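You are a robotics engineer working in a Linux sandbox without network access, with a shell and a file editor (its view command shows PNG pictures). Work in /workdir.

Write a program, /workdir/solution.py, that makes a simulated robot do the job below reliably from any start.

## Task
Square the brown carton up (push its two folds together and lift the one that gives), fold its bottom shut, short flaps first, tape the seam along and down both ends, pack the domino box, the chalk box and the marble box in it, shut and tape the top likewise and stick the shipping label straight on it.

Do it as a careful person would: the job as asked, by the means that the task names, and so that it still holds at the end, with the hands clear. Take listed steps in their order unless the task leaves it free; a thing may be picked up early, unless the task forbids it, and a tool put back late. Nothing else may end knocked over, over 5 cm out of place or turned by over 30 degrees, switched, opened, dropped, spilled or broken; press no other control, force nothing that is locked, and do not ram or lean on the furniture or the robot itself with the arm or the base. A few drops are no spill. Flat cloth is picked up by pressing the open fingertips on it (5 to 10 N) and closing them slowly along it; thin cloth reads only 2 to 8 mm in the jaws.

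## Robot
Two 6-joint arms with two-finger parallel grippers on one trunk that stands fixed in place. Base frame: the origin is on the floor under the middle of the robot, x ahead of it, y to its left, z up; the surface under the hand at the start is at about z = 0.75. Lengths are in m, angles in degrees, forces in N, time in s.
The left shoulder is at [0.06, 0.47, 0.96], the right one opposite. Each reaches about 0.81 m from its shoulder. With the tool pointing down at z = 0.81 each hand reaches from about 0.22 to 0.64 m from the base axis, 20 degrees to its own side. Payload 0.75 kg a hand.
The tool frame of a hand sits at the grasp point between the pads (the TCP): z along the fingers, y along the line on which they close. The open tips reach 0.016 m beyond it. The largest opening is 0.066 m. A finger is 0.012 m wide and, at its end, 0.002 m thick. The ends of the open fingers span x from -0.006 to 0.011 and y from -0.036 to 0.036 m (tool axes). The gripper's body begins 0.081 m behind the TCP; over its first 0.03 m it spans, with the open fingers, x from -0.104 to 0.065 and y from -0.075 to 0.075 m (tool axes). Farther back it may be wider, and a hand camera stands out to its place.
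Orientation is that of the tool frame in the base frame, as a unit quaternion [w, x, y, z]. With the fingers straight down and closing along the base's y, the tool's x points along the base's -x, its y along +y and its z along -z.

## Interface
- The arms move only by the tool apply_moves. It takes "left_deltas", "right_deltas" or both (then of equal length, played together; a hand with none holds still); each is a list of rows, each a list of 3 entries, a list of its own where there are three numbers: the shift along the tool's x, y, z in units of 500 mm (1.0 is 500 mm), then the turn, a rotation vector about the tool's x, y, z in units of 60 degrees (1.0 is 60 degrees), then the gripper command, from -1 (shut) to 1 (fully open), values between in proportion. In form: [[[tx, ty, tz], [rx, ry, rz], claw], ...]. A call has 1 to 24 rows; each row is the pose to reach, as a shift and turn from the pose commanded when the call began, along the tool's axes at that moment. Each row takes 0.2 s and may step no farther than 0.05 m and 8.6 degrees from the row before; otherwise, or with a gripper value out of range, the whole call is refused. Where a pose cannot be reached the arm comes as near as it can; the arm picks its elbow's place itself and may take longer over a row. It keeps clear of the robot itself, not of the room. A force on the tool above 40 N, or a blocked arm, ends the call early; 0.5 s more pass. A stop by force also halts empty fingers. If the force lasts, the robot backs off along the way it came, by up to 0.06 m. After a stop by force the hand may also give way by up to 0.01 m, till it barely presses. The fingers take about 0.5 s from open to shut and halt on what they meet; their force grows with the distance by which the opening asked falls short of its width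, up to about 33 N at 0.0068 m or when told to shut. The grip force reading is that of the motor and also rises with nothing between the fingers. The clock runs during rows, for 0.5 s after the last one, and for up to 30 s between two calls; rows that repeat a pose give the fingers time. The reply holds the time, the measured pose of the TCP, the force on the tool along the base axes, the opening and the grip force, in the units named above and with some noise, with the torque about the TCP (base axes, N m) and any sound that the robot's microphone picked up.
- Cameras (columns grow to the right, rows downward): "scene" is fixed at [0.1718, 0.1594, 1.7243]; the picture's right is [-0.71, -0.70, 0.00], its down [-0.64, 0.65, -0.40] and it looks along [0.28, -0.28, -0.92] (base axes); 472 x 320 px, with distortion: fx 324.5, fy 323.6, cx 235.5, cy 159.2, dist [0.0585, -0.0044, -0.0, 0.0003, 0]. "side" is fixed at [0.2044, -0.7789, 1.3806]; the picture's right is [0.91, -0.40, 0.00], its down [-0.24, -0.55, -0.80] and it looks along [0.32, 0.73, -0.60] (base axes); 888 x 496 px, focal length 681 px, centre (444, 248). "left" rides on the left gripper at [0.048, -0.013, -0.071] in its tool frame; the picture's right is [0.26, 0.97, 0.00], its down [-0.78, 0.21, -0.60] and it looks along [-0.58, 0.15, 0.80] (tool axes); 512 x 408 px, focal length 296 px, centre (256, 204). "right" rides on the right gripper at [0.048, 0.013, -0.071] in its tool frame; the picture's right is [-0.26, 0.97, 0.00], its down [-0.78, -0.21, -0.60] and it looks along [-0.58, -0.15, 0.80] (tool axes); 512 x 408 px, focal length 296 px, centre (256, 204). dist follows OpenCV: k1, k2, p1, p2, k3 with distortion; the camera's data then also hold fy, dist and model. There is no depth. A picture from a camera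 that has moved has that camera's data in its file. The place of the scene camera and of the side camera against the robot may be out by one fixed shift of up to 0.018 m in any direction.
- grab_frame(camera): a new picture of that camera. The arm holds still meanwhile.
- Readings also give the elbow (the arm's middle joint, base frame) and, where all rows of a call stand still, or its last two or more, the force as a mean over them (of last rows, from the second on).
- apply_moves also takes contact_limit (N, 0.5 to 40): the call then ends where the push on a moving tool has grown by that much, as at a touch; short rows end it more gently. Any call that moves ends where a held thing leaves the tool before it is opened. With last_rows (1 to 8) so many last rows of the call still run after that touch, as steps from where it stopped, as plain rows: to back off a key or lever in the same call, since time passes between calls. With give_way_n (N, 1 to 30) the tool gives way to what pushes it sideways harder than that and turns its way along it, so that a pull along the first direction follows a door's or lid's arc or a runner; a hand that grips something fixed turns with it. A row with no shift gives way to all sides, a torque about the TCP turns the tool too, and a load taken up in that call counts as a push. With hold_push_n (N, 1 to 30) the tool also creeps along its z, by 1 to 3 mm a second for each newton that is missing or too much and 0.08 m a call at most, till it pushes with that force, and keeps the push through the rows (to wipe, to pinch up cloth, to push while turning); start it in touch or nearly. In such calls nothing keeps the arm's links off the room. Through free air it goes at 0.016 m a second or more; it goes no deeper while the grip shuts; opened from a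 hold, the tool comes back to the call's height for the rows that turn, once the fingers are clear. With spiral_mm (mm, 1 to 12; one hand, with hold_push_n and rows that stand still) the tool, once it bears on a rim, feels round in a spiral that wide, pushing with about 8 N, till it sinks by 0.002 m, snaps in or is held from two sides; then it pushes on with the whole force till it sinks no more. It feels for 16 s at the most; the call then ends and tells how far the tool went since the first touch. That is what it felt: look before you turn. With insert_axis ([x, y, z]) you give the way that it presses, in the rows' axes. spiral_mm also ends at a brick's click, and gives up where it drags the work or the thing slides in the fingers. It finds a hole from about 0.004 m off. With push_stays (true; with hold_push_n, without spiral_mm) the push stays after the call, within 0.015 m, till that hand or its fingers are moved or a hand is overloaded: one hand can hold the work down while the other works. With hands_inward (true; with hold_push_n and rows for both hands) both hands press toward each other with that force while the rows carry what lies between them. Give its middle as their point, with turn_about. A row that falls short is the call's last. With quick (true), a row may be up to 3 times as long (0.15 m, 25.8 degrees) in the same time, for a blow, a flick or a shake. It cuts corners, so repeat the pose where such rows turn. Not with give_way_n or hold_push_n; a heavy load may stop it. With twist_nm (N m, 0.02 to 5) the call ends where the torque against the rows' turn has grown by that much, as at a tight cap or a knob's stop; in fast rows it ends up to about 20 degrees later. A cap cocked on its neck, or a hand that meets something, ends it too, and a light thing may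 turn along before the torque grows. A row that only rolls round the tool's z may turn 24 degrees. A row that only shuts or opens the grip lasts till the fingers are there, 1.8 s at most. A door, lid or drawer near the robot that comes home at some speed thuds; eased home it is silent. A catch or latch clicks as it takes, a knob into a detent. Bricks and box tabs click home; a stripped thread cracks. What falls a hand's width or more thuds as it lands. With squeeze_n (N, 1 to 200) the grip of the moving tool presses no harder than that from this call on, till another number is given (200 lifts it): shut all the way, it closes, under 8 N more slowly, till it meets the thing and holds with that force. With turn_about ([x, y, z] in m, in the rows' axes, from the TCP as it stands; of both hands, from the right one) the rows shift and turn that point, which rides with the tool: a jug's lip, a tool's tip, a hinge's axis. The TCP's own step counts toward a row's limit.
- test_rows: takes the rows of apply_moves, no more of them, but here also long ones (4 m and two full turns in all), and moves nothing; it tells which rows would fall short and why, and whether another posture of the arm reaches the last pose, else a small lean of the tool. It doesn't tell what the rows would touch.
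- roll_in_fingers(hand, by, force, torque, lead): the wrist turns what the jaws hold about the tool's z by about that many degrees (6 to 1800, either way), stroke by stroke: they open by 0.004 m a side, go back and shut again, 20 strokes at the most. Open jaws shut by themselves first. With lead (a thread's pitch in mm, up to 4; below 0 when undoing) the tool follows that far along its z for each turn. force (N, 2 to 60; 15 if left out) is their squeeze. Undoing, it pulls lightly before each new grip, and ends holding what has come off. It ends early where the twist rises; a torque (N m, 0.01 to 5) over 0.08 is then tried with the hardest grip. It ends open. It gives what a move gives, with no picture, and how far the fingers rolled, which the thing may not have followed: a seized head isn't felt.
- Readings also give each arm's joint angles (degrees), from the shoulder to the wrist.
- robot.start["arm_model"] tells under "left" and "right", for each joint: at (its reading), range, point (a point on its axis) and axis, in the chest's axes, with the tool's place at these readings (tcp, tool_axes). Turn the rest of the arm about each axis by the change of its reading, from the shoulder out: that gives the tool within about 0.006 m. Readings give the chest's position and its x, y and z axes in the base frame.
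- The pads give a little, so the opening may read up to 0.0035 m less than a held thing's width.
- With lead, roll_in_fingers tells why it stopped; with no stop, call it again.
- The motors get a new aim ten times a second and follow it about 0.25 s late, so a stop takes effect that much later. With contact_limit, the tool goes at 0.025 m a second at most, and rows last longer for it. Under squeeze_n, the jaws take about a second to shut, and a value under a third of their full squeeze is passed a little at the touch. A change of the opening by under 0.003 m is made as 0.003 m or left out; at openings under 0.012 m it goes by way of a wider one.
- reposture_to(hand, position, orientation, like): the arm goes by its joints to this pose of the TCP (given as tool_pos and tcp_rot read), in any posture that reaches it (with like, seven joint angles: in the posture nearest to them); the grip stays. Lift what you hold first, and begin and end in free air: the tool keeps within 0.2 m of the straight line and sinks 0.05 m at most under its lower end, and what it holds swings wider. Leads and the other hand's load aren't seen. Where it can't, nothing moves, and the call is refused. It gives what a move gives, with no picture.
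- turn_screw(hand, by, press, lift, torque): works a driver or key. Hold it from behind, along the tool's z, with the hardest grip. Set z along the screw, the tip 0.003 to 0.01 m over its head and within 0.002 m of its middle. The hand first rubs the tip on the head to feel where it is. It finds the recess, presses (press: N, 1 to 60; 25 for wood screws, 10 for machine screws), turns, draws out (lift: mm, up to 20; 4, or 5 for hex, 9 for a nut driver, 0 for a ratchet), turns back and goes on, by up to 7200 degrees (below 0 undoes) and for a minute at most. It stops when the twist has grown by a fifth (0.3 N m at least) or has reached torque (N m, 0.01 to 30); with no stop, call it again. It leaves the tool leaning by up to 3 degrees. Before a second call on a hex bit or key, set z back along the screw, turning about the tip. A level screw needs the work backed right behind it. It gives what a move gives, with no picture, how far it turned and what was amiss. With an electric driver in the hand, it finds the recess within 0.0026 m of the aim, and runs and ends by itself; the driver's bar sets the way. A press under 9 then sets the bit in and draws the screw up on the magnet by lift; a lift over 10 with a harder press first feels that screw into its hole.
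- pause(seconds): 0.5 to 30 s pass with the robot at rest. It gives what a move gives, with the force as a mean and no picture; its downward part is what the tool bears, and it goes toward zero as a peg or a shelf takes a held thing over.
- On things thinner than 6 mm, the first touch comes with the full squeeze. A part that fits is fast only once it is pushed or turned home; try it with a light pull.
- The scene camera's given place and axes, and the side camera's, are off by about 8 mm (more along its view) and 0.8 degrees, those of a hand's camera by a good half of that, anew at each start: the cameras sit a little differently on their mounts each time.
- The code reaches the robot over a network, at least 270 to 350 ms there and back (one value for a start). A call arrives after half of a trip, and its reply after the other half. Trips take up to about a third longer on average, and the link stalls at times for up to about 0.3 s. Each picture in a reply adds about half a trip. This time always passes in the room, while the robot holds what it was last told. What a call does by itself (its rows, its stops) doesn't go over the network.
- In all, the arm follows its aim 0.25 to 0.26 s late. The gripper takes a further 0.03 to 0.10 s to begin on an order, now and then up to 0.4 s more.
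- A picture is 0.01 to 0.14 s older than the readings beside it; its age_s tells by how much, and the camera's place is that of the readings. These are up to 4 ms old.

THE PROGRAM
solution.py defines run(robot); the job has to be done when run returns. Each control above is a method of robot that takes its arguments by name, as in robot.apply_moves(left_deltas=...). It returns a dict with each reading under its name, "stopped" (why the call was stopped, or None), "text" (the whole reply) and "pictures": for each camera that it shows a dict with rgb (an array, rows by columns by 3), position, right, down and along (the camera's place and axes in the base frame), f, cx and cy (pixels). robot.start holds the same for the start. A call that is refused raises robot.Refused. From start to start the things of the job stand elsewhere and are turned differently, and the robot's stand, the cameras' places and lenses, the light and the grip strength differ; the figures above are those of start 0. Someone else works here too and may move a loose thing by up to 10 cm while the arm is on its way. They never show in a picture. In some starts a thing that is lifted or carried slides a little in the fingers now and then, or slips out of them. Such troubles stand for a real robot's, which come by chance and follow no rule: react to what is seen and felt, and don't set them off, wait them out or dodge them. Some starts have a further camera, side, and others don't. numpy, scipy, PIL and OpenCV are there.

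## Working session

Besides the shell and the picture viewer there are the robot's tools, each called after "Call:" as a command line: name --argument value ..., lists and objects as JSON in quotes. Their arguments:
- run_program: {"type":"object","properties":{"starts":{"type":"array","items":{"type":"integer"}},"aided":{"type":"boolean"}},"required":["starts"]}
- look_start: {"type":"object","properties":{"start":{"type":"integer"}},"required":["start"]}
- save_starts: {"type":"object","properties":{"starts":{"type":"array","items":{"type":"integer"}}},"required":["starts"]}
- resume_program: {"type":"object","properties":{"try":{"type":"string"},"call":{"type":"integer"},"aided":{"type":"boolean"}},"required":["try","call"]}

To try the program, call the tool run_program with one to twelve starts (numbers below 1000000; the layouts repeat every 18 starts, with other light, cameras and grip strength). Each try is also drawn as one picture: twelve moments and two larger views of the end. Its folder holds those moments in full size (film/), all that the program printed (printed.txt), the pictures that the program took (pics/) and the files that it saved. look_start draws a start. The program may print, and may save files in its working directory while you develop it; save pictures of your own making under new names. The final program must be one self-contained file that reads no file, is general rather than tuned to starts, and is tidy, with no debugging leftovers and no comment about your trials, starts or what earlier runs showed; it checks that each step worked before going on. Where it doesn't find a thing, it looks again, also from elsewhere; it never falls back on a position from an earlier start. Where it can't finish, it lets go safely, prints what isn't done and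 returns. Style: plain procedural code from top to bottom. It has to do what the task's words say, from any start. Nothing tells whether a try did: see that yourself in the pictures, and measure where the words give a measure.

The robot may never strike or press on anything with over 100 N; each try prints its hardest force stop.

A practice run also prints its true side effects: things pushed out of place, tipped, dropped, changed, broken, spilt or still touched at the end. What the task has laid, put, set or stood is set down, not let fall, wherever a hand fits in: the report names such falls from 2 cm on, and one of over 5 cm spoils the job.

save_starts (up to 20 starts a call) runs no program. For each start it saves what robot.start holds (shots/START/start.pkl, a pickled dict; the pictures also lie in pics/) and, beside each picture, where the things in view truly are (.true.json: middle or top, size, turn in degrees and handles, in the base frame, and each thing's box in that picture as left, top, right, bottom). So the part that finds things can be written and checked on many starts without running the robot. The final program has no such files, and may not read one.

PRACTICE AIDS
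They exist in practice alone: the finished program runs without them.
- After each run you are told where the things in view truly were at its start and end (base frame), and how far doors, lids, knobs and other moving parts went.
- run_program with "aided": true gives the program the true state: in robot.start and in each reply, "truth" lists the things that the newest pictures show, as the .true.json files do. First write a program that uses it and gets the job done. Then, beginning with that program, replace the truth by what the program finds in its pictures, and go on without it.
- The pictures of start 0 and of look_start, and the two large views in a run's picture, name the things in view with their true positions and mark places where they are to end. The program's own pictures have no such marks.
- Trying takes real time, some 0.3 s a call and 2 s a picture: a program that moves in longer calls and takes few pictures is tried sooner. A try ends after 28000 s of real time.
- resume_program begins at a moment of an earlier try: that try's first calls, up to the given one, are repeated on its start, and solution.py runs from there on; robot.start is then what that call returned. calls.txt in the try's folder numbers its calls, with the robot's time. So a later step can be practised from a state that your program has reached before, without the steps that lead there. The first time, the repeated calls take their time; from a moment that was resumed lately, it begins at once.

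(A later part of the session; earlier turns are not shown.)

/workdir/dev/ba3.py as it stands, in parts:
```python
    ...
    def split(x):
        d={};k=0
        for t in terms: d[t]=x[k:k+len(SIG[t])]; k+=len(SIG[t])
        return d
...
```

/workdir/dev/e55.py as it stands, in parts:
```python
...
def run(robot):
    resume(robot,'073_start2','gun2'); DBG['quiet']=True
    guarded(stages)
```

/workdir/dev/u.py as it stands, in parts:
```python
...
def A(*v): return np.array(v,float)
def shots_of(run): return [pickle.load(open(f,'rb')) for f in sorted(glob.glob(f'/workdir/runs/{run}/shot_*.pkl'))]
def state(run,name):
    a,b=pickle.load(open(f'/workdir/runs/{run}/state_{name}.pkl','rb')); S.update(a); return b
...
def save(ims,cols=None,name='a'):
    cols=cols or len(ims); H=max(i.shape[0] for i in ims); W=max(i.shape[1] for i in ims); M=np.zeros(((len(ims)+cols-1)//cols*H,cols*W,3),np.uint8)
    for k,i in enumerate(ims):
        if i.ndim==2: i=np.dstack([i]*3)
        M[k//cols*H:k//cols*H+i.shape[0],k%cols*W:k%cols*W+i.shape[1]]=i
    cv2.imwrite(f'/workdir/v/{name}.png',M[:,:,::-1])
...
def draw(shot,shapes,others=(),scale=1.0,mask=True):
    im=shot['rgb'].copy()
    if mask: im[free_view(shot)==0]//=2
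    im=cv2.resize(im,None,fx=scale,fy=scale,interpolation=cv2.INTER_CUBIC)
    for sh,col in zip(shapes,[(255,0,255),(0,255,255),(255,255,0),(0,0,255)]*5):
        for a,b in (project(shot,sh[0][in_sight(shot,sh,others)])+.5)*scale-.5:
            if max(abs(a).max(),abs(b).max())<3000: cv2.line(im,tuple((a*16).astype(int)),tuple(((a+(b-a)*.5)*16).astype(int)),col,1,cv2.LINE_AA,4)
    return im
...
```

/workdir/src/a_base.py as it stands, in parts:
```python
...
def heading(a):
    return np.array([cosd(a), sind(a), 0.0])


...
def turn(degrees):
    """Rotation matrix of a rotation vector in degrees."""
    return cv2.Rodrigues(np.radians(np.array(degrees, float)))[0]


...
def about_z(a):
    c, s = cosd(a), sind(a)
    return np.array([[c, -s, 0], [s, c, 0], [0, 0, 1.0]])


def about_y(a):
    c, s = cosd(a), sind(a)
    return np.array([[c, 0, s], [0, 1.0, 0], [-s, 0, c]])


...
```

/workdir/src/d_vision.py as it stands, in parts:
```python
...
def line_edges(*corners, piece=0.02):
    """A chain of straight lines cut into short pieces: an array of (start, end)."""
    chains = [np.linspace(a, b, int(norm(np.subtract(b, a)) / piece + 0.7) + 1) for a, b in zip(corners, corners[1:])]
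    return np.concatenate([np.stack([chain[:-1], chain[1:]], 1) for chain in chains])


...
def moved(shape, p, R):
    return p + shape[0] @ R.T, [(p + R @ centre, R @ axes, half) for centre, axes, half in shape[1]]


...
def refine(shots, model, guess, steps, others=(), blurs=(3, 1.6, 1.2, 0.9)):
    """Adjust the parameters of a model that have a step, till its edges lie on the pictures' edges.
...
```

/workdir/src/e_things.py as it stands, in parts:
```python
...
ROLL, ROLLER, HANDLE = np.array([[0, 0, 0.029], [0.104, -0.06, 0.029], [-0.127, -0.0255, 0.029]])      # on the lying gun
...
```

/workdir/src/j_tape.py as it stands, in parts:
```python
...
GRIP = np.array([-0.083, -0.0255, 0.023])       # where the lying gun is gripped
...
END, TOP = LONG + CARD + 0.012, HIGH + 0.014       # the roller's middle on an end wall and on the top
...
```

View /workdir/v/a.png

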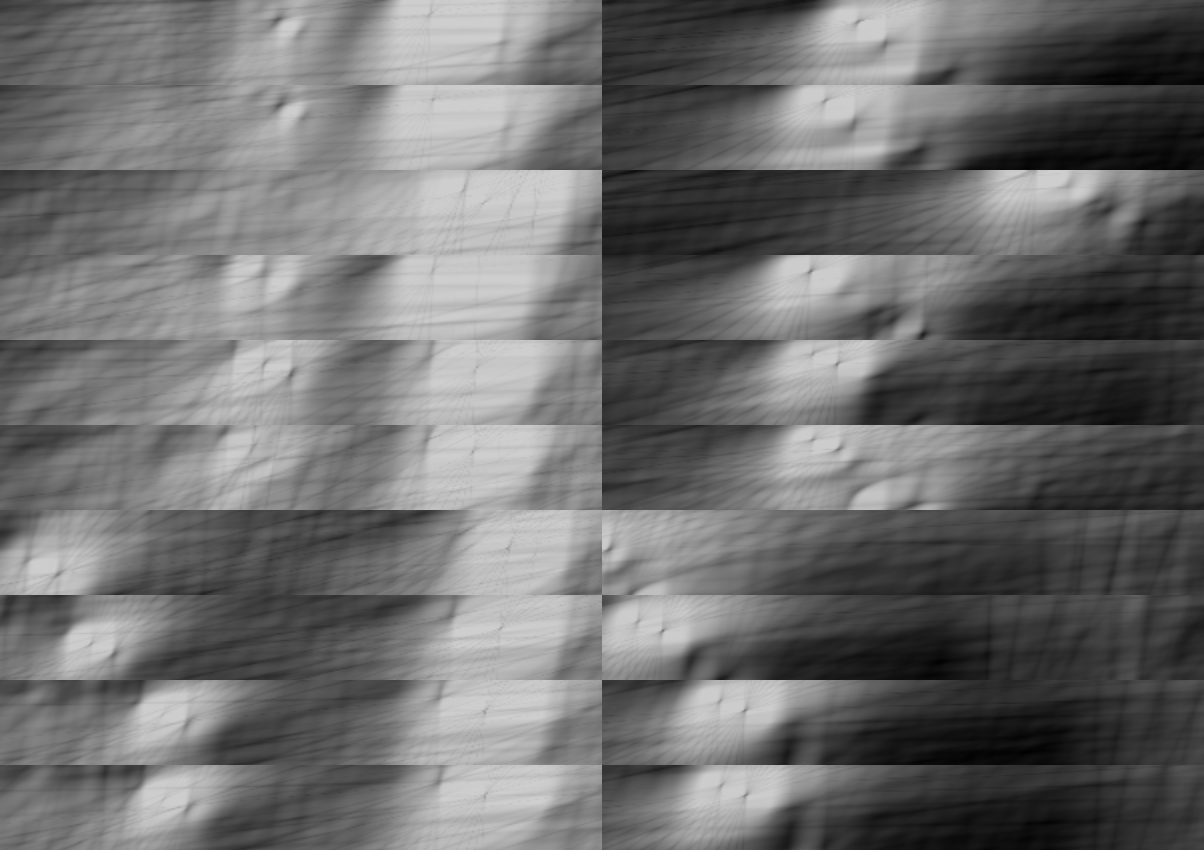

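```bash
cd /workdir && cat > dev/g1.py <<'E'
exec(open('/workdir/dev/u.py').read())
D=state('070_start2','gun'); hp,hR=-np.diag([1.,-1,-1])@GRIP,np.diag([1.,-1,-1])
sh=[x for x in shots_of('070_start2') if x['n']==142]+[s for s in shots_of('076_start2') if s['n']<470]
TR=dict(zip([142,437,442,445,448,457,460,463,466,468],[(1,0),(3,0),(3.5,-6.5),(3.5,.5),(3.5,.3),(2,0),(1.5,7.5),(2,6),(2,3.7),(2,3.7)]))
def arc(c,r,a,b,n):
    P=c+r*np.array([heading(t) for t in np.linspace(a,b,n+1)]); return np.stack([P[:-1],P[1:]],1)
def mk(par):
    cx,cy,r1,r2,r3,yl,yr,xe,bx,by=par
    c=A(cx,cy,.052); y=-.0255
    return np.concatenate([arc(c,r1,165,240,14),arc(c,r2,165,230,8),arc(c-Z*.004,r3,165,225,7),
       line_edges((-.075,y+yl,.04),(-.188,y+yl,.04),piece=.009),line_edges((-.1,y-yr,.03),(-.175,y-yr,.03),piece=.011),
       line_edges((xe,y+.008,.0415),(xe,y-.008,.0415),piece=.005),line_edges((bx,by+.011,.012),(bx,by-.011,.012),piece=.005)]),[]
def ingun(s,x):
    p,R=s['tool']; K=about_y(x[2])@about_z(x[3]); return p+R@(A(x[0],x[4],x[1])+K@hp),R@K@hR
par=A(0,.002,.0535,.0405,.04,.0115,.0098,-.192,-.057,-.0245)
XS={s['n']:A(.003,0,-TR[s['n']][0],TR[s['n']][1],-.0005) for s in sh}
for s in sh: s['masks']=[]; s.pop('free',None)
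if __name__=='__main__':
  for it in range(4):
    views=[]
    for s in sh:
        x,st,tot=refine([s],lambda x:moved(mk(par),*ingun(s,x)),XS[s['n']],[.0004,.0003,0,.15,.0001],blurs=(5,3,1.6,1.0) if it<2 else (1.6,1.0))
        XS[s['n']]=x; P,K=ingun(s,x); views.append(dict(s,p=K.T@(s['p']-P),R=K.T@s['R']))
        if it==3: print(s['n'],x*[1000,1000,1,1,1000],round(st,2),round(tot))
    par,st,tot=refine(views,mk,par,[.0002,.0002,.0002,.0002,.0002,.0002,.0002,.001,.0004,0],blurs=(4,2.5,1.6,1.0) if it<2 else (1.6,1)); print(par*1000,st,tot)
  pickle.dump((par,XS),open('/tmp/g1.pkl','wb'))
  save([draw(s,[moved(mk(par),*ingun(s,XS[s['n']]))],scale=1,mask=False)[:,:380] for s in sh[:8]],4)
E
python dev/g1.py
```

```text
[   1.5902    2.6188   55.173    38.937    38.6244   11.4178    9.8067 -190.7857  -56.9776  -24.5   ] 2.2812332341351844 879.593666795023
[   1.6844    2.8931   55.3592   39.0239   38.39     11.3867    9.7002 -190.6252  -56.9649  -24.5   ] 2.541688182036742 1020.2740520683294
[   1.6844    2.8931   55.3592   39.0239   38.39     11.3867    9.7002 -190.6252  -56.9649  -24.5   ] 2.5588647725766442 1027.1691289401676
142 [-0.3107 -2.054  -1.     -0.1639  0.4696] 2.31 101
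437 [ 0.7342 -3.827  -3.      0.0742  0.8781] 2.48 97
442 [ 2.5057 -4.5593 -3.5    -6.9608  1.9678] 2.51 93
445 [ 2.7888 -4.2229 -3.5     0.8113  1.3514] 2.33 84
448 [ 1.3147 -0.1058 -3.5    -0.119  -0.9283] 2.66 109
457 [ 1.2215  0.0656 -2.      0.2523 -1.0772] 2.72 117
460 [ 2.5663 -0.0439 -1.5     7.4943 -0.6633] 2.5 104
463 [ 2.9737 -0.034  -2.      5.8063 -0.686 ] 2.68 101
466 [ 3.7153  0.2336 -2.      3.4627 -0.6618] 2.69 110
468 [ 3.7538  0.1317 -2.      3.3182 -0.656 ] 2.69 110
[   1.6844    2.8931   55.3592   39.0293   38.39     11.3867    9.7002 -190.6252  -56.9649  -24.5   ] 2.562733370618491 1028.7219516197733
```

View /workdir/v/a.png

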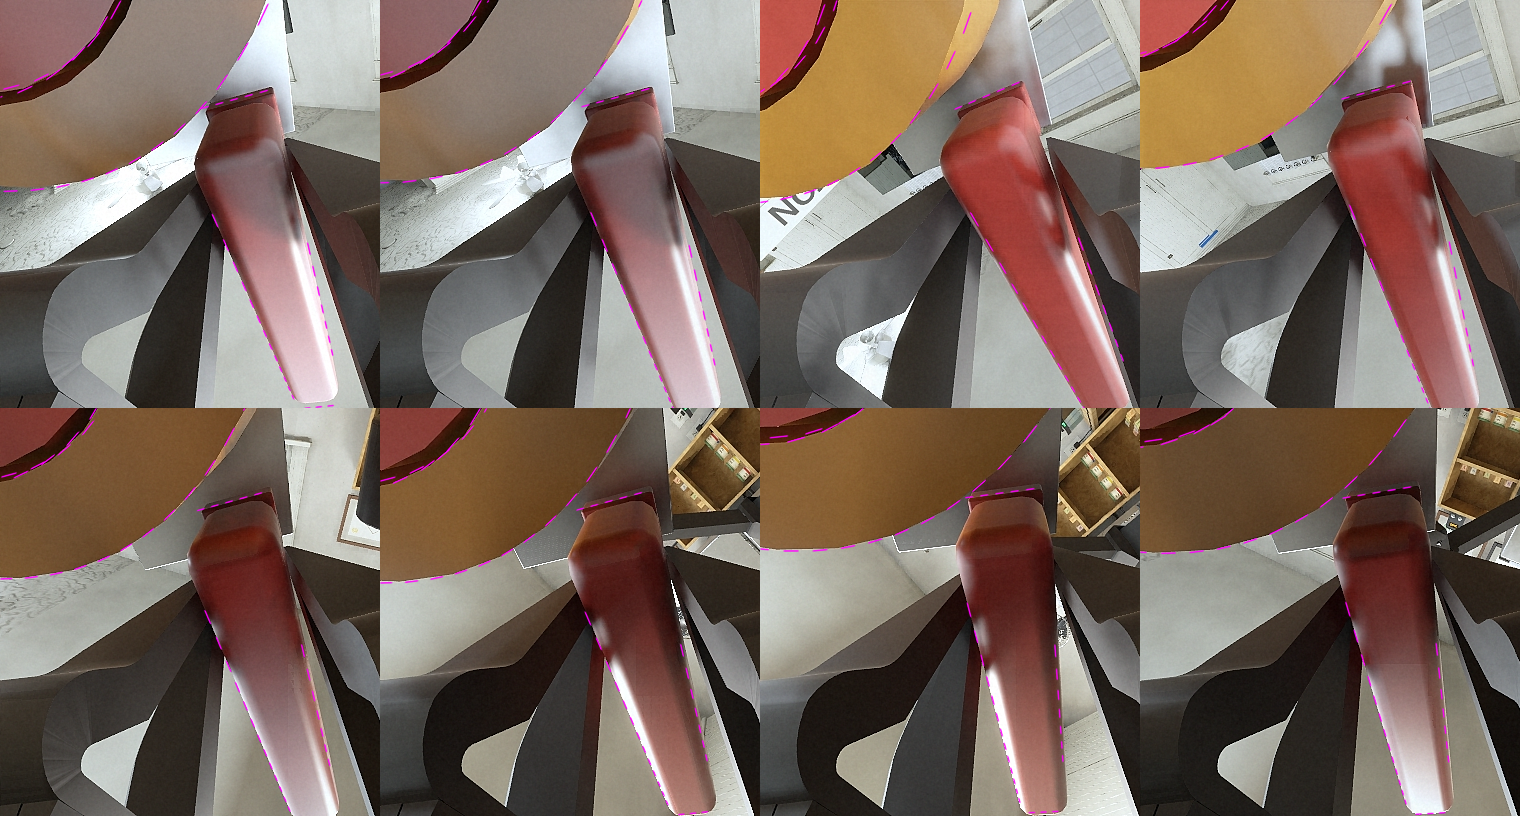

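```bash
cd /workdir
cat > dev/g2.py <<'E'
exec(open('/workdir/dev/g1.py').read().split("if __name__")[0])
import time
par,XS=pickle.load(open('/tmp/g1.pkl','rb')); par[8]=-.0565
def ingun(s,x):
    p,R=s['tool']; K=turn([x[5],x[2],x[3]]); return p+R@(A(x[0],x[4],x[1])+K@hp),R@K@hR
def fit(s,gs,steps):
    m=lambda x:moved(mk(par),*ingun(s,x))
    fs=[refine([s],m,g,steps,blurs=(3,1.6,1.0)) for g in gs]
    return sorted(fs,key=lambda f:-f[2])
for it in range(3):
    views=[]
    for s in sh:
        pv,ip=TR[s['n']]
        fs=fit(s,[A(x,z,-pv,ip,-.0006,0) for x in(0,.003) for z in(-.002,0,.002)],[.0004,.0003,0,.15,.0001,.3])
        x=XS[s['n']]=fs[0][0]; P,K=ingun(s,x); views.append(dict(s,p=K.T@(s['p']-P),R=K.T@s['R']))
        if it==2: print(s['n'],np.round(x*[1000,1000,1,1,1000,1],1),[round(f[2]) for f in fs])
    par,st,tot=refine(views,mk,par,[.0002,.0002,.0002,.0002,.0002,.0002,.0002,.001,.0004,0],blurs=(2.5,1.6,1.0)); print(par*1000,st,tot)
pickle.dump((par,XS),open('/tmp/g2.pkl','wb'))
for s in sh:
    pv,ip=TR[s['n']]
    fs=fit(s,[A(x,z,q,ip,-.0006,0) for x in(0,.004) for z in(-.002,.001) for q in(-4,-1,2)],[.0004,.0003,.3,.15,.0001,.3])
    def lat(x): return round(1000*(x[1]+(turn([x[5],x[2],x[3]])@(hp+hR@ROLLER))[2]),1)
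    print(s['n'],pv,np.round(fs[0][0]*[1000,1000,1,1,1000,1],1),[(lat(f[0]),round(f[2])) for f in fs[:4]])
save([draw(s,[moved(mk(par),*ingun(s,XS[s['n']]))],scale=1,mask=False)[:,:380] for s in sh[:8]],4)
E
python dev/g2.py
```

```text
[   1.695     2.9268   55.3845   39.0082   38.3338   11.3867    9.7036 -190.6253  -56.7273  -24.5   ] 2.553369311943017 1088.5911563810466
[   1.7101    2.9408   55.4148   39.0153   38.2642   11.3863    9.7036 -190.6121  -56.8156  -24.5   ] 2.5680639384446637 1087.203527437827
142 [-0.3 -1.7 -1.  -0.2  0.5  0.1] [102, 102, 102, 102, 102, 101]
437 [-1.4  0.8 -3.  -0.3 -1.1 -1.4] [104, 104, 104, 103, 101, 98]
442 [ 0.7  0.6 -3.5 -7.6 -0.2 -2. ] [107, 107, 107, 107, 107, 95]
445 [ 1.2 -0.2 -3.5 -0.  -0.8 -1.1] [105, 105, 105, 104, 102, 101]
448 [ 1.2 -0.1 -3.5 -0.2 -0.8 -0.7] [113, 113, 113, 112, 112, 110]
457 [ 1.1  0.3 -2.   0.3 -1.  -0.7] [122, 122, 121, 120, 120, 118]
460 [ 2.4 -0.6 -1.5  7.5  0.  -2.7] [110, 109, 109, 109, 109, 109]
463 [ 2.9  0.2 -2.   6.  -0.3 -1.8] [108, 107, 103, 101, 101, 101]
466 [ 3.6  0.1 -2.   3.3 -0.6 -0.6] [111, 111, 109, 109, 109, 109]
468 [ 3.6  0.  -2.   3.3 -0.5 -1. ] [111, 110, 109, 109, 109, 109]
[   1.6935    2.9444   55.4028   38.9598   38.2364   11.3863    9.7036 -190.6121  -56.8156  -24.5   ] 2.5757229411916125 1095.593492454435
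142 1 [-2.6  1.4 -1.5 -0.5  0.  -2.8] [(np.float64(-1.3), 118), (np.float64(-7.7), 113), (np.float64(-7.8), 113), (np.float64(-7.6), 112)]
437 3 [-0.9  1.8 -1.3  0.  -1.3 -2.3] [(np.float64(-1.2), 107), (np.float64(-0.9), 107), (np.float64(-0.1), 107), (np.float64(-1.6), 107)]
442 3.5 [ 0.4 -0.8 -4.9 -8.2  0.4 -1.6] [(np.float64(8.8), 110), (np.float64(9.0), 109), (np.float64(8.7), 108), (np.float64(4.1), 108)]
445 3.5 [ 1.3 -0.3 -3.5 -0.  -0.7 -1.4] [(np.float64(4.3), 109), (np.float64(4.0), 109), (np.float64(5.6), 106), (np.float64(5.1), 105)]
448 3.5 [ 1.2 -0.4 -3.2 -0.  -0.5 -1.9] [(np.float64(3.0), 116), (np.float64(2.9), 116), (np.float64(3.2), 115), (np.float64(2.8), 115)]
457 2 [ 1.1 -0.3 -1.7  0.4 -0.4 -2.2] [(np.float64(-2.0), 122), (np.float64(-1.1), 122), (np.float64(-0.4), 122), (np.float64(-1.0), 122)]
460 1.5 [ 2.2 -0.3 -1.7  7.5  0.  -2.8] [(np.float64(-3.2), 110), (np.float64(-2.8), 109), (np.float64(-2.0), 109), (np.float64(-2.0), 109)]
463 2 [ 2.9 -0.4 -1.7  5.9 -0.2 -2.1] [(np.float64(-2.5), 109), (np.float64(-1.1), 109), (np.float64(-1.4), 108), (np.float64(-1.2), 108)]
466 2 [ 3.6 -0.2 -1.9  3.4 -0.4 -1.1] [(np.float64(-0.8), 112), (np.float64(-0.2), 112), (np.float64(-0.9), 112), (np.float64(-0.0), 111)]
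468 2 [ 3.6 -0.3 -1.9  3.4 -0.4 -1.3] [(np.float64(-1.1), 112), (np.float64(-0.6), 111), (np.float64(-0.4), 111), (np.float64(-0.7), 111)]
```

```bash
cd /workdir && cat src/g_square.py src/k_pack.py; cat dev/e45.py dev/dry.py dev/mocks.py dev/all.txt
```

```text
# ---------------------------------------------------------------- squaring the carton up

CORNER = {'left': np.array([-0.003, 0, TIP]), 'right': np.array([0.008, 0, TIP])}      # the tips' edges that face each other


def work_spot():
    """Where the carton is worked on: clear of the robot's base, and on the table in front of the stand."""
    return np.array([max(0.395, S['things']['stand'][0] - 0.335), -0.16, S['table']])


def lying(foot, yaw, angle):
    """The place of the carton that lies on the long wall whose middle is at `foot`."""
    middle = foot - heading(yaw) * WIDE * cosd(angle) + Z * (CARD + WIDE * sind(angle))
    return np.r_[middle, yaw, 0, 90, angle, np.zeros(8)]


def foot_of(x):
    return np.r_[(x[:3] + heading(x[YAW]) * WIDE * cosd(x[SHEAR]))[:2], S['table']]


def on_fold(hand, foot, yaw, angle, grasp, out=0.0, up=0.0, force=0.0):
    """A hand's pose on its fold of the lying carton. The left one presses along the table, the right one toward it.

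    At first the left tip stands on the table and meets the lower layer, while the right one leans over the upper layer."""
    u, (aside, lean, slant, spin) = heading(yaw), grasp
    foot = foot - np.cross(u, Z) * aside
    if hand == 'left':
        lean += (47 - lean) * ramp(angle, 45, 84)
        R = turn(u * -slant * ramp(angle, 84, 45)) @ axes_zx(-Z * cosd(lean) - u * sind(lean), u) @ about_z(spin * ramp(angle, 70, 35))
        point = foot + u * (LONG + out + 0.002 * ramp(angle, 40, 70)) + Z * (0.01 * sind(lean) + 0.003 * ramp(angle, 24, 34) + up)
        return (*placed(point, R, CORNER[hand]), -1.0, -u * force - Z * 4 * ramp(angle, 30, 20) * (up == 0))
    part, wall = ramp(angle, 30, 70), Z * sind(angle) - u * cosd(angle)
    lean = 8 + 20 * part
    point = foot - u * (LONG + out + 0.009 * part) + wall * 2 * WIDE + Z * (0.001 * part - 0.001 + up)
    push = force * unit(u * LONG - wall * WIDE) - wall * force * ramp(angle, 60, 82) * ramp(angle, 160, 100)
    return (*placed(point, axes_zx(-u * sind(lean) - Z * cosd(lean), u), CORNER[hand]), claw(0.03), push)


def opening(x, angle, plan, **how):
    """Both hands' poses while the carton opens and is steered to the plan's goal, where it lies across the table."""
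    goal, grasp = plan
    part = ramp(angle, max(x[SHEAR], 30), 80)
    yaw = x[YAW] + part * (90 - x[YAW])
    fold = (1 - part) * (foot_of(x) + heading(x[YAW]) * (LONG + 0.005)) + part * (goal + Y * LONG)
    return {hand: on_fold(hand, fold - heading(yaw) * LONG, yaw, angle, grasp, **how) for hand in HANDS}


def ready(x, plan, up):
    """Both hands' poses beside the folds."""
    return dict(left=opening(x, x[SHEAR], plan, up=up)['left'], right=opening(x, x[SHEAR], plan, up=up, out=0.011)['right'])


def plan_opening(x):
    """Where to take the carton and how to set the left hand on it; and the arms' first joint angles."""
    boxes, best = room('carton', 'table'), (np.inf, None, None)
    grasps = list(product((0, 0.025, -0.025), (6, 15, 22), (0, 12, 24, 36), (0, 30, -30, 60, -60)))
    goals = [np.array([work_spot()[0] + far, (x[1] + work_spot()[1]) / 2 + aside, S['table']])
             for far in (0.025, -0.005) for aside in (0, 0.025, -0.025, 0.05, -0.05)]
    for goal in goals:
        bent = model_of('carton')(lying(goal, 90, 135))[0].mean(1)
        crowded = 6 * ramp(clearance((bent, 0), boxes), 0.03, -0.01) ** 2 + 8 * norm(goal - goals[0])
        for grasp in grasps:
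            price, plan = crowded + np.abs(np.subtract(grasp, [0, 15, 0, 0])) @ [16, 0.03, 0.02, 0.012], (goal, grasp)
            if price < best[0]:
                poses = [ready(x, plan, up) for up in (0.07, 0)]
                poses += [opening(x, angle, plan) for angle in (30, 45, 60, 72, 84)]
                rated = {'left': rate('left', [both['left'] for both in poses], boxes, 0.012),
                         'right': rate('right', [both['right'] for both in poses + [opening(x, 135, plan)]], boxes, 0.012)}
                best = min(best, (price + rated['left'][0] + rated['right'][0], plan, rated), key=lambda entry: entry[0])
    check(best[1], 'the hands cannot get at the folds of the carton')
    return best[1], {hand: way[0] for hand, (_, way) in best[2].items()}


def overbend(foot, yaw, grasp, start, goal):
    """Bend the walls on past square with the right hand and hold them there, so that they stay square."""
    def bent(angle, force=7.5, **how):
        return dict(right=on_fold('right', foot, yaw, angle, grasp, force=force, **how))

    sweep(bent, start, goal, 4, hold=1)
    call('pause', seconds=8)
    sweep(lambda a: bent(a, 6 * ramp(a, goal - 45, goal), up=0.012 * ramp(a, goal - 10, goal - 40),
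                         out=0.012 * ramp(a, goal - 25, goal - 55)), goal, 72, 5)
    shift('right', Z * 0.05)


def open_carton():
    """Push the folds together and lift the right one. False if it stays flat."""
    for _ in range(3):
        x = S['things']['carton']
        plan, first = plan_opening(x)
        for hand in HANDS:
            travel(hand, first[hand], ready(x, plan, 0)[hand][2])
        if still_there('carton', HANDS):
            break
    x = S['things']['carton']
    move(**ready(x, plan, 0.012), step=0.02)
    move(**ready(x, plan, 0), step=0.003, hold=1)

    def holds(angle):
        """Whether the tips are as far apart as the folds at this angle."""
        left, right = (pose(hand)[0] + pose(hand)[1] @ CORNER[hand] for hand in HANDS)
        return abs(norm(left - right) - 2 * norm(X * LONG + heading(angle) * WIDE)) < 0.007

    first = x[SHEAR]
    for angle, force in ((first, 1), (first, 9), (7, 14), (8, 21), (16, 20), (28, 15)):
        move(**opening(x, max(angle, first), plan, force=force), step=0.003, hold=1)
        if force > 1 and not holds(max(angle, first)):
            move(**opening(x, first, plan, force=5), step=0.008)
            move(**opening(x, first, plan, out=0.008, up=0.005), step=0.006)
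            move(**ready(x, plan, 0.07))
            return False
    sweep(lambda angle: opening(x, angle, plan, force=14 - 8 * ramp(angle, 35, 80)), max(28, first), 84, 3, hold=1)
    S['things']['carton'] = lying(plan[0], 90, 90)
    shift('left', Y * 0.012 + Z * 0.02, step=0.008)
    shift('left', Y * 0.07 + Z * 0.17)
    overbend(plan[0], 90, plan[1], 84, 135)
    return True


def square_up():
    for _ in range(4):
        open_carton()
        x = S['things']['carton']
        see_carton(shear=True, guesses=[lying(foot_of(x), x[YAW], angle) for angle in (2, 20, 40, 60, 76, 104)])
        x = S['things']['carton']
        if x[SHEAR] > 60:
            return
        S['things']['carton'] = lying(foot_of(x), x[YAW], x[SHEAR] if x[SHEAR] > 8 else 2)
    raise Failed('the carton does not come square')


# ---------------------------------------------------------------- packing

STOWED = {          # how far toward the carton's near end each box goes, on to which height, and how the hand may lean
    'domino box': (0.032, 0.007, (0, 8)), 'chalk box': (0.035, 0.041, (0, 8)), 'marble box': (-0.0735, 0.007, (22, 27, 32))}


def pack_spot():
    """The carton's place for packing: far to the right, which leaves table that both hands reach."""
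    x = upright(True)
    side = x[:3] + np.outer((-0.06, 0, 0.06), X) - Y * (WIDE + 0.01)
    x[1] -= max([far for far in np.arange(0, 0.101, 0.01) if bare_round(side - Y * far).min() > 0.012] or [0])
    x[YAW] = 0
    return x


def flare_flaps():
    """Bend both long flaps outward at once, so that a hand gets down between them."""
    def flaring(hand, angle, option):
        k = LEFT if hand == 'left' else RIGHT
        return on_edge(k, angle, 0.055, *option, (outward(k) * 2 - Z * 4) * ramp(angle, 5, -22))

    chosen = {hand: approach(hand, list(product((20, 35, 5), (48, 56, 64))), lambda option: [
        shifted(flaring(hand, 8, option), Z * 0.045), flaring(hand, 0, option), flaring(hand, -62, option)]) for hand in HANDS}

    def poses_at(angle, up=0.0):
        return {hand: shifted(flaring(hand, angle, chosen[hand]), Z * up) if up else flaring(hand, angle, chosen[hand]) for hand in HANDS}

    move(**poses_at(8, 0.005), step=0.012)
    sweep(poses_at, 5, -62, 4, hold=1)
    sweep(lambda angle: poses_at(angle, 0.002), -62, -25, 6)
    move(**poses_at(-25, 0.05))


def grasps(name, leans):
    """Ways to hold a box by its sides: the tool's pose in the box's axes, which may be turned to look alike."""
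    return [(*placed(Z * (ITEMS[name][2] - 0.014), axes_zx(X * sind(lean) - Z * cosd(lean), X * sense), (0.002, 0, TIP)), more)
            for lean, sense, more in product(leans, (-1, 1), range(0, 360, TOPS[name][4]))]


def holding(place, grasp, grip=-1.0, up=0.0):
    """A hand's pose on a box at this place."""
    return place[:3] + about_z(place[YAW]) @ grasp[0] + Z * up, about_z(place[YAW]) @ grasp[1], grip


def box_poses(name, x, grasp, way):
    """A hand's poses from over a box at x down to it, and with it through the places of a way."""
    x, grip = x + [0, 0, 0, grasp[2]], claw(ITEMS[name][1])
    lifted, over = holding(x, grasp, grip, way[0][2] - x[2]), holding(way[0], grasp, grip)
    return [holding(x, grasp, 1.0, 0.07), holding(x, grasp, 1.0), lifted, *between(lifted, over, 3)] + [
        holding(place, grasp, grip) for place in way[1:]]


def stowing(name):
    """The places of a box on its way down into the carton."""
    (near, floor, _), (middle, t, _) = STOWED[name], seam()
    return [np.r_[(middle + t * near * part)[:2], middle[2] - HIGH - 0.002 + up, yaw_of(-t)]
            for part, up in ((0.6, 0.195), (0.6, 0.08), (1, 0.07), (1, floor - 0.001))]


def stowing_cost(name, x):
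    """What speaks against the right hand packing a box that lies at x."""
    boxes = room(name)
    return min(rate('right', box_poses(name, x, grasp, stowing(name))[:4], boxes)[0] for grasp in grasps(name, STOWED[name][2][:1]))


def pick_box(hand, name, leans, ways):
    """Grip a box and take it to the beginning of the best of some (cost, way) pairs. Gives grasp and way if it is held."""
    def poses_of(option):
        return box_poses(name, S['things'][name], *option)

    options = [(cost, (grasp, way)) for cost, way in ways for grasp in grasps(name, leans)]
    option = reach_for(name, hand, lambda: options, poses_of)
    above, at, lifted, *_ = poses_of(option)
    move(**{hand: shifted(at, Z * 0.03)})
    move(**{hand: at}, step=0.01, hold=1)
    if pose(hand)[0][2] < at[0][2] + 0.006:
        set_grip(hand, -1, hold=6, squeeze_n=12)
    if not -0.005 < gap(hand) - ITEMS[name][1] < 0.004:
        set_grip(hand, 1.0)
        move(**{hand: above})
        return None
    over = holding(option[1][0], option[0])
    poses = between(aim(hand), (*lifted[:2], -1.0), rows_needed(at, lifted, 0.02))
    if carry(hand, poses + between(poses[-1], over, rows_needed(lifted, over, 0.025))):
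        S['things'][name] = option[1][0]
        return option
    find(name)
    return None


def set_box(hand, name, grasp, way):
    """Lower a held box along a way, let go of it and come back."""
    move(**{hand: holding(way[0], grasp)}, step=0.02)
    for place in way[1:]:
        move(**{hand: holding(place, grasp)}, step=0.008 + 0.1 * (place[2] - way[-1][2]), hold=1)
    set_grip(hand, claw(ITEMS[name][1] + 0.011), hold=3)
    S['things'][name] = way[-1]
    for place in way[-2::-1]:
        move(**{hand: holding(place, grasp, claw(ITEMS[name][1] + 0.011))}, step=0.02)


def hand_over(name):
    """Set a box down with the left hand on bare table where the right one can take it."""
    boxes, ways = room(name, 'table'), []
    for x, y, yaw in product(np.arange(0.24, 0.43, 0.03), np.arange(-0.1, 0.09, 0.02), range(-90, 90, 30)):
        place = np.array([x, y, S['table'] - 0.001, yaw])
        points = model_of(name)(place)[0][:, 0]
        if bare_round(points).min() > 0.01 and clearance((points, 0), boxes) > 0.025:
            ways.append((stowing_cost(name, place), [place + [0, 0, 0.075, 0], place]))
    option = pick_box('left', name, (0, 14), sorted(ways, key=lambda pair: pair[0])[:40])
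    if option:
        set_box('left', name, *option)


def stow(name):
    """Set a box into the carton with the right hand, and see where it has come to lie."""
    option = pick_box('right', name, STOWED[name][2], [(0, stowing(name))])
    if option:
        before = S['things']['carton']
        see_carton(['left'])
        if norm(S['things']['carton'][:2] - before[:2]) < 0.008:
            S['things']['carton'] = before
        set_box('right', name, option[0], stowing(name))
        still_there('carton', ['right'])
        still_there(name, ['right'])


def in_carton(name):
    middle, t, w = seam()
    off = S['things'][name][:3] - middle
    return abs(off @ t) < LONG and abs(off @ w) < WIDE and off[2] < 0


def pack():
    flare_flaps()
    note_flaps(left=-28, right=-28)
    see_carton(flaps=(LEFT, RIGHT))
    for name in ITEMS:
        for _ in range(6):
            if in_carton(name):
                break
            if stowing_cost(name, S['things'][name]) < 3:
                stow(name)
            else:
                hand_over(name)
        check(in_carton(name), f'the {name} is not in the carton')
    for name in ITEMS:
        del S['things'][name]
def stages():
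    square_up(); rep('square')
    stand_on_flaps(); rep('stand')
    fold_short_flaps(); picture('left'); rep('short')
    fold_long_flaps(); picture('right'); rep('folded')
    taken=take_gun(); S['taken']=taken; picture('right'); rep('gun')
    lay_tape(); rep('taped')
    put_gun_back(*taken); rep('back')
    see_carton(HANDS,(LEFT,RIGHT)); rep('seen')
def run(robot):
    DBG['quiet']=True
    begin(robot); survey(); mark('survey')
    stages()
# dry.py eN.py run:mark [run:mark ...] [-v] : runs stages() of an experiment on a kinematic mock
import sys,os,traceback,builtins
exec(open('/workdir/dev/u.py').read())
os.makedirs('/tmp/dry',exist_ok=True); os.chdir('/tmp/dry')
exec(open('/workdir/dev/dbg.py').read()); exec(open('/workdir/dev/'+sys.argv[1]).read())
V='-v' in sys.argv; say=builtins.print
def where(): return '>'.join('%s:%d'%(x.name,x.lineno) for x in traceback.extract_stack()[:-2] if x.filename=='<string>' and x.name not in('<module>','follow','move','sweep','shift','swing_joints','stages','travel','move_exactly'))
def play(tracks,**o):
    worst={}; q5=99; lim=99; parts={n:shape_at(n)[1] for n in S['things'] if n!='carton' and n not in IGNORE}; parts['trunk']=TRUNK
    for k in range(max(map(len,tracks.values()))):
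        for h,tr in tracks.items(): S[h]['aim'],S[h]['grip'],S[h]['push']=tr[min(k,len(tr)-1)]
        B={h:body(h,S[h]['aim'],S[h]['grip']) for h in HANDS}
        for h in tracks:
            q=S[h]['aim']; q5=min(q5,abs(q[4])); lim=min(lim,(q-LIMITS[:,0]).min(),(LIMITS[:,1]-q).min(),q[2]-20)
            for n,b in parts.items(): worst[h[0]+':'+n]=min(worst.get(h[0]+':'+n,9),clearance(B[h],b))
        worst['arms']=min(worst.get('arms',9),apart(*B.values()))
    DBG['t']=DBG.get('t',0)+max(map(len,tracks.values()))*.2+1
    bad=' '.join('%s=%.0f'%(k,v*1000) for k,v in worst.items() if v<0.012)+(' q5=%.0f'%q5 if q5<17 and 'travel' not in str(traceback.extract_stack()) else '')+(' lim=%.0f'%lim if lim<6 else '')
    flip=len(tracks)==1 and 'swing_joints' in str(traceback.extract_stack()) and q5<17
    if flip and not V and bad.strip().startswith('q5'): return True
    if 'worst' in DBG:
        for k,v in [(k,v*1000) for k,v in worst.items()]+[('q5',99 if flip else q5),('lim',lim)]:
            if v<DBG['worst'].get(k,(25,))[0]: DBG['worst'][k]=(v,where().split('>')[-1])
    elif bad.strip() or V: say('   ',where(),bad,[np.round(S[h]['aim']).astype(int).tolist() for h in tracks])
    return True
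IGNORE=set()
def call(n,**k): return S['read']
_move=move
def move(*a,**k):
    S['snapped']=True; return _move(*a,**k)
def joints(h): return S[h]['aim']
def gap(h): return (S[h]['grip']+1)*.033
def sync(h): pass
def reposture(h,q,c): S[h]["aim"]=q
def picture(h): return None
def see_carton_again(shots): pass
def see_carton(hands=HANDS,*a,**k):
    for hand in hands: look(hand,points_of('carton')[::6],0.4,32,unit([-0.3,-SIDE[hand],0]))
def locate(name,shots): return True
rep=side=scene=mark=lambda *a,**k:None
if os.path.exists('/workdir/dev/mocks.py'): exec(open('/workdir/dev/mocks.py').read())
for arg in sys.argv[2:]:
    if arg[0]=='-': continue
    r,m=arg.split(':'); S.clear(); state(r,m); patch_view(); DBG['t']=0; t0=time.process_time(); say(r)
    try: stages(); say('    ok, robot time %.0f cpu %.0f'%(DBG['t'],time.process_time()-t0))
    except Failed as e: say('    FAILED',[(x.name,x.lineno) for x in traceback.extract_tb(e.__traceback__)][2:],e)
DRY=True
def still_there(name,hands): return True
_gap=gap
def gap(h):
    st=str(traceback.extract_stack())
    if S[h]['grip']>-1 or sys._getframe(1).f_code.co_name in('body','situated'): return _gap(h)
    if 'pick_box' in st or 'set_box' in st:
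        f=sys._getframe()
        while f.f_code.co_name not in('pick_box','set_box'): f=f.f_back
        return ITEMS[f.f_locals['name']][1]
    return 0.02 if 'gun' not in S['things'] else 0.003
if 'flare_flaps' in globals():
    _flare=flare_flaps
    def flare_flaps(): _flare(); note_flaps(left=-25,right=-25)
    _set_box=set_box
    def set_box(h,name,grasp,way): say('      ',h,name,np.round(way[-1],3),'lean %.0f'%np.degrees(np.arccos(-grasp[1][2,2])),'camera %.0f'%grasp[1][0,0]); _set_box(h,name,grasp,way)
    _pick=pick_box
    def pick_box(h,name,*a): IGNORE.add(name); return _pick(h,name,*a)
def seen_grasp(h,name,g): return g
009_start0:survey 009_start1:survey 060_start2:survey 060_start3:survey 060_start4:survey 060_start5:survey 060_start6:survey 009_start7:survey 060_start8:survey
```

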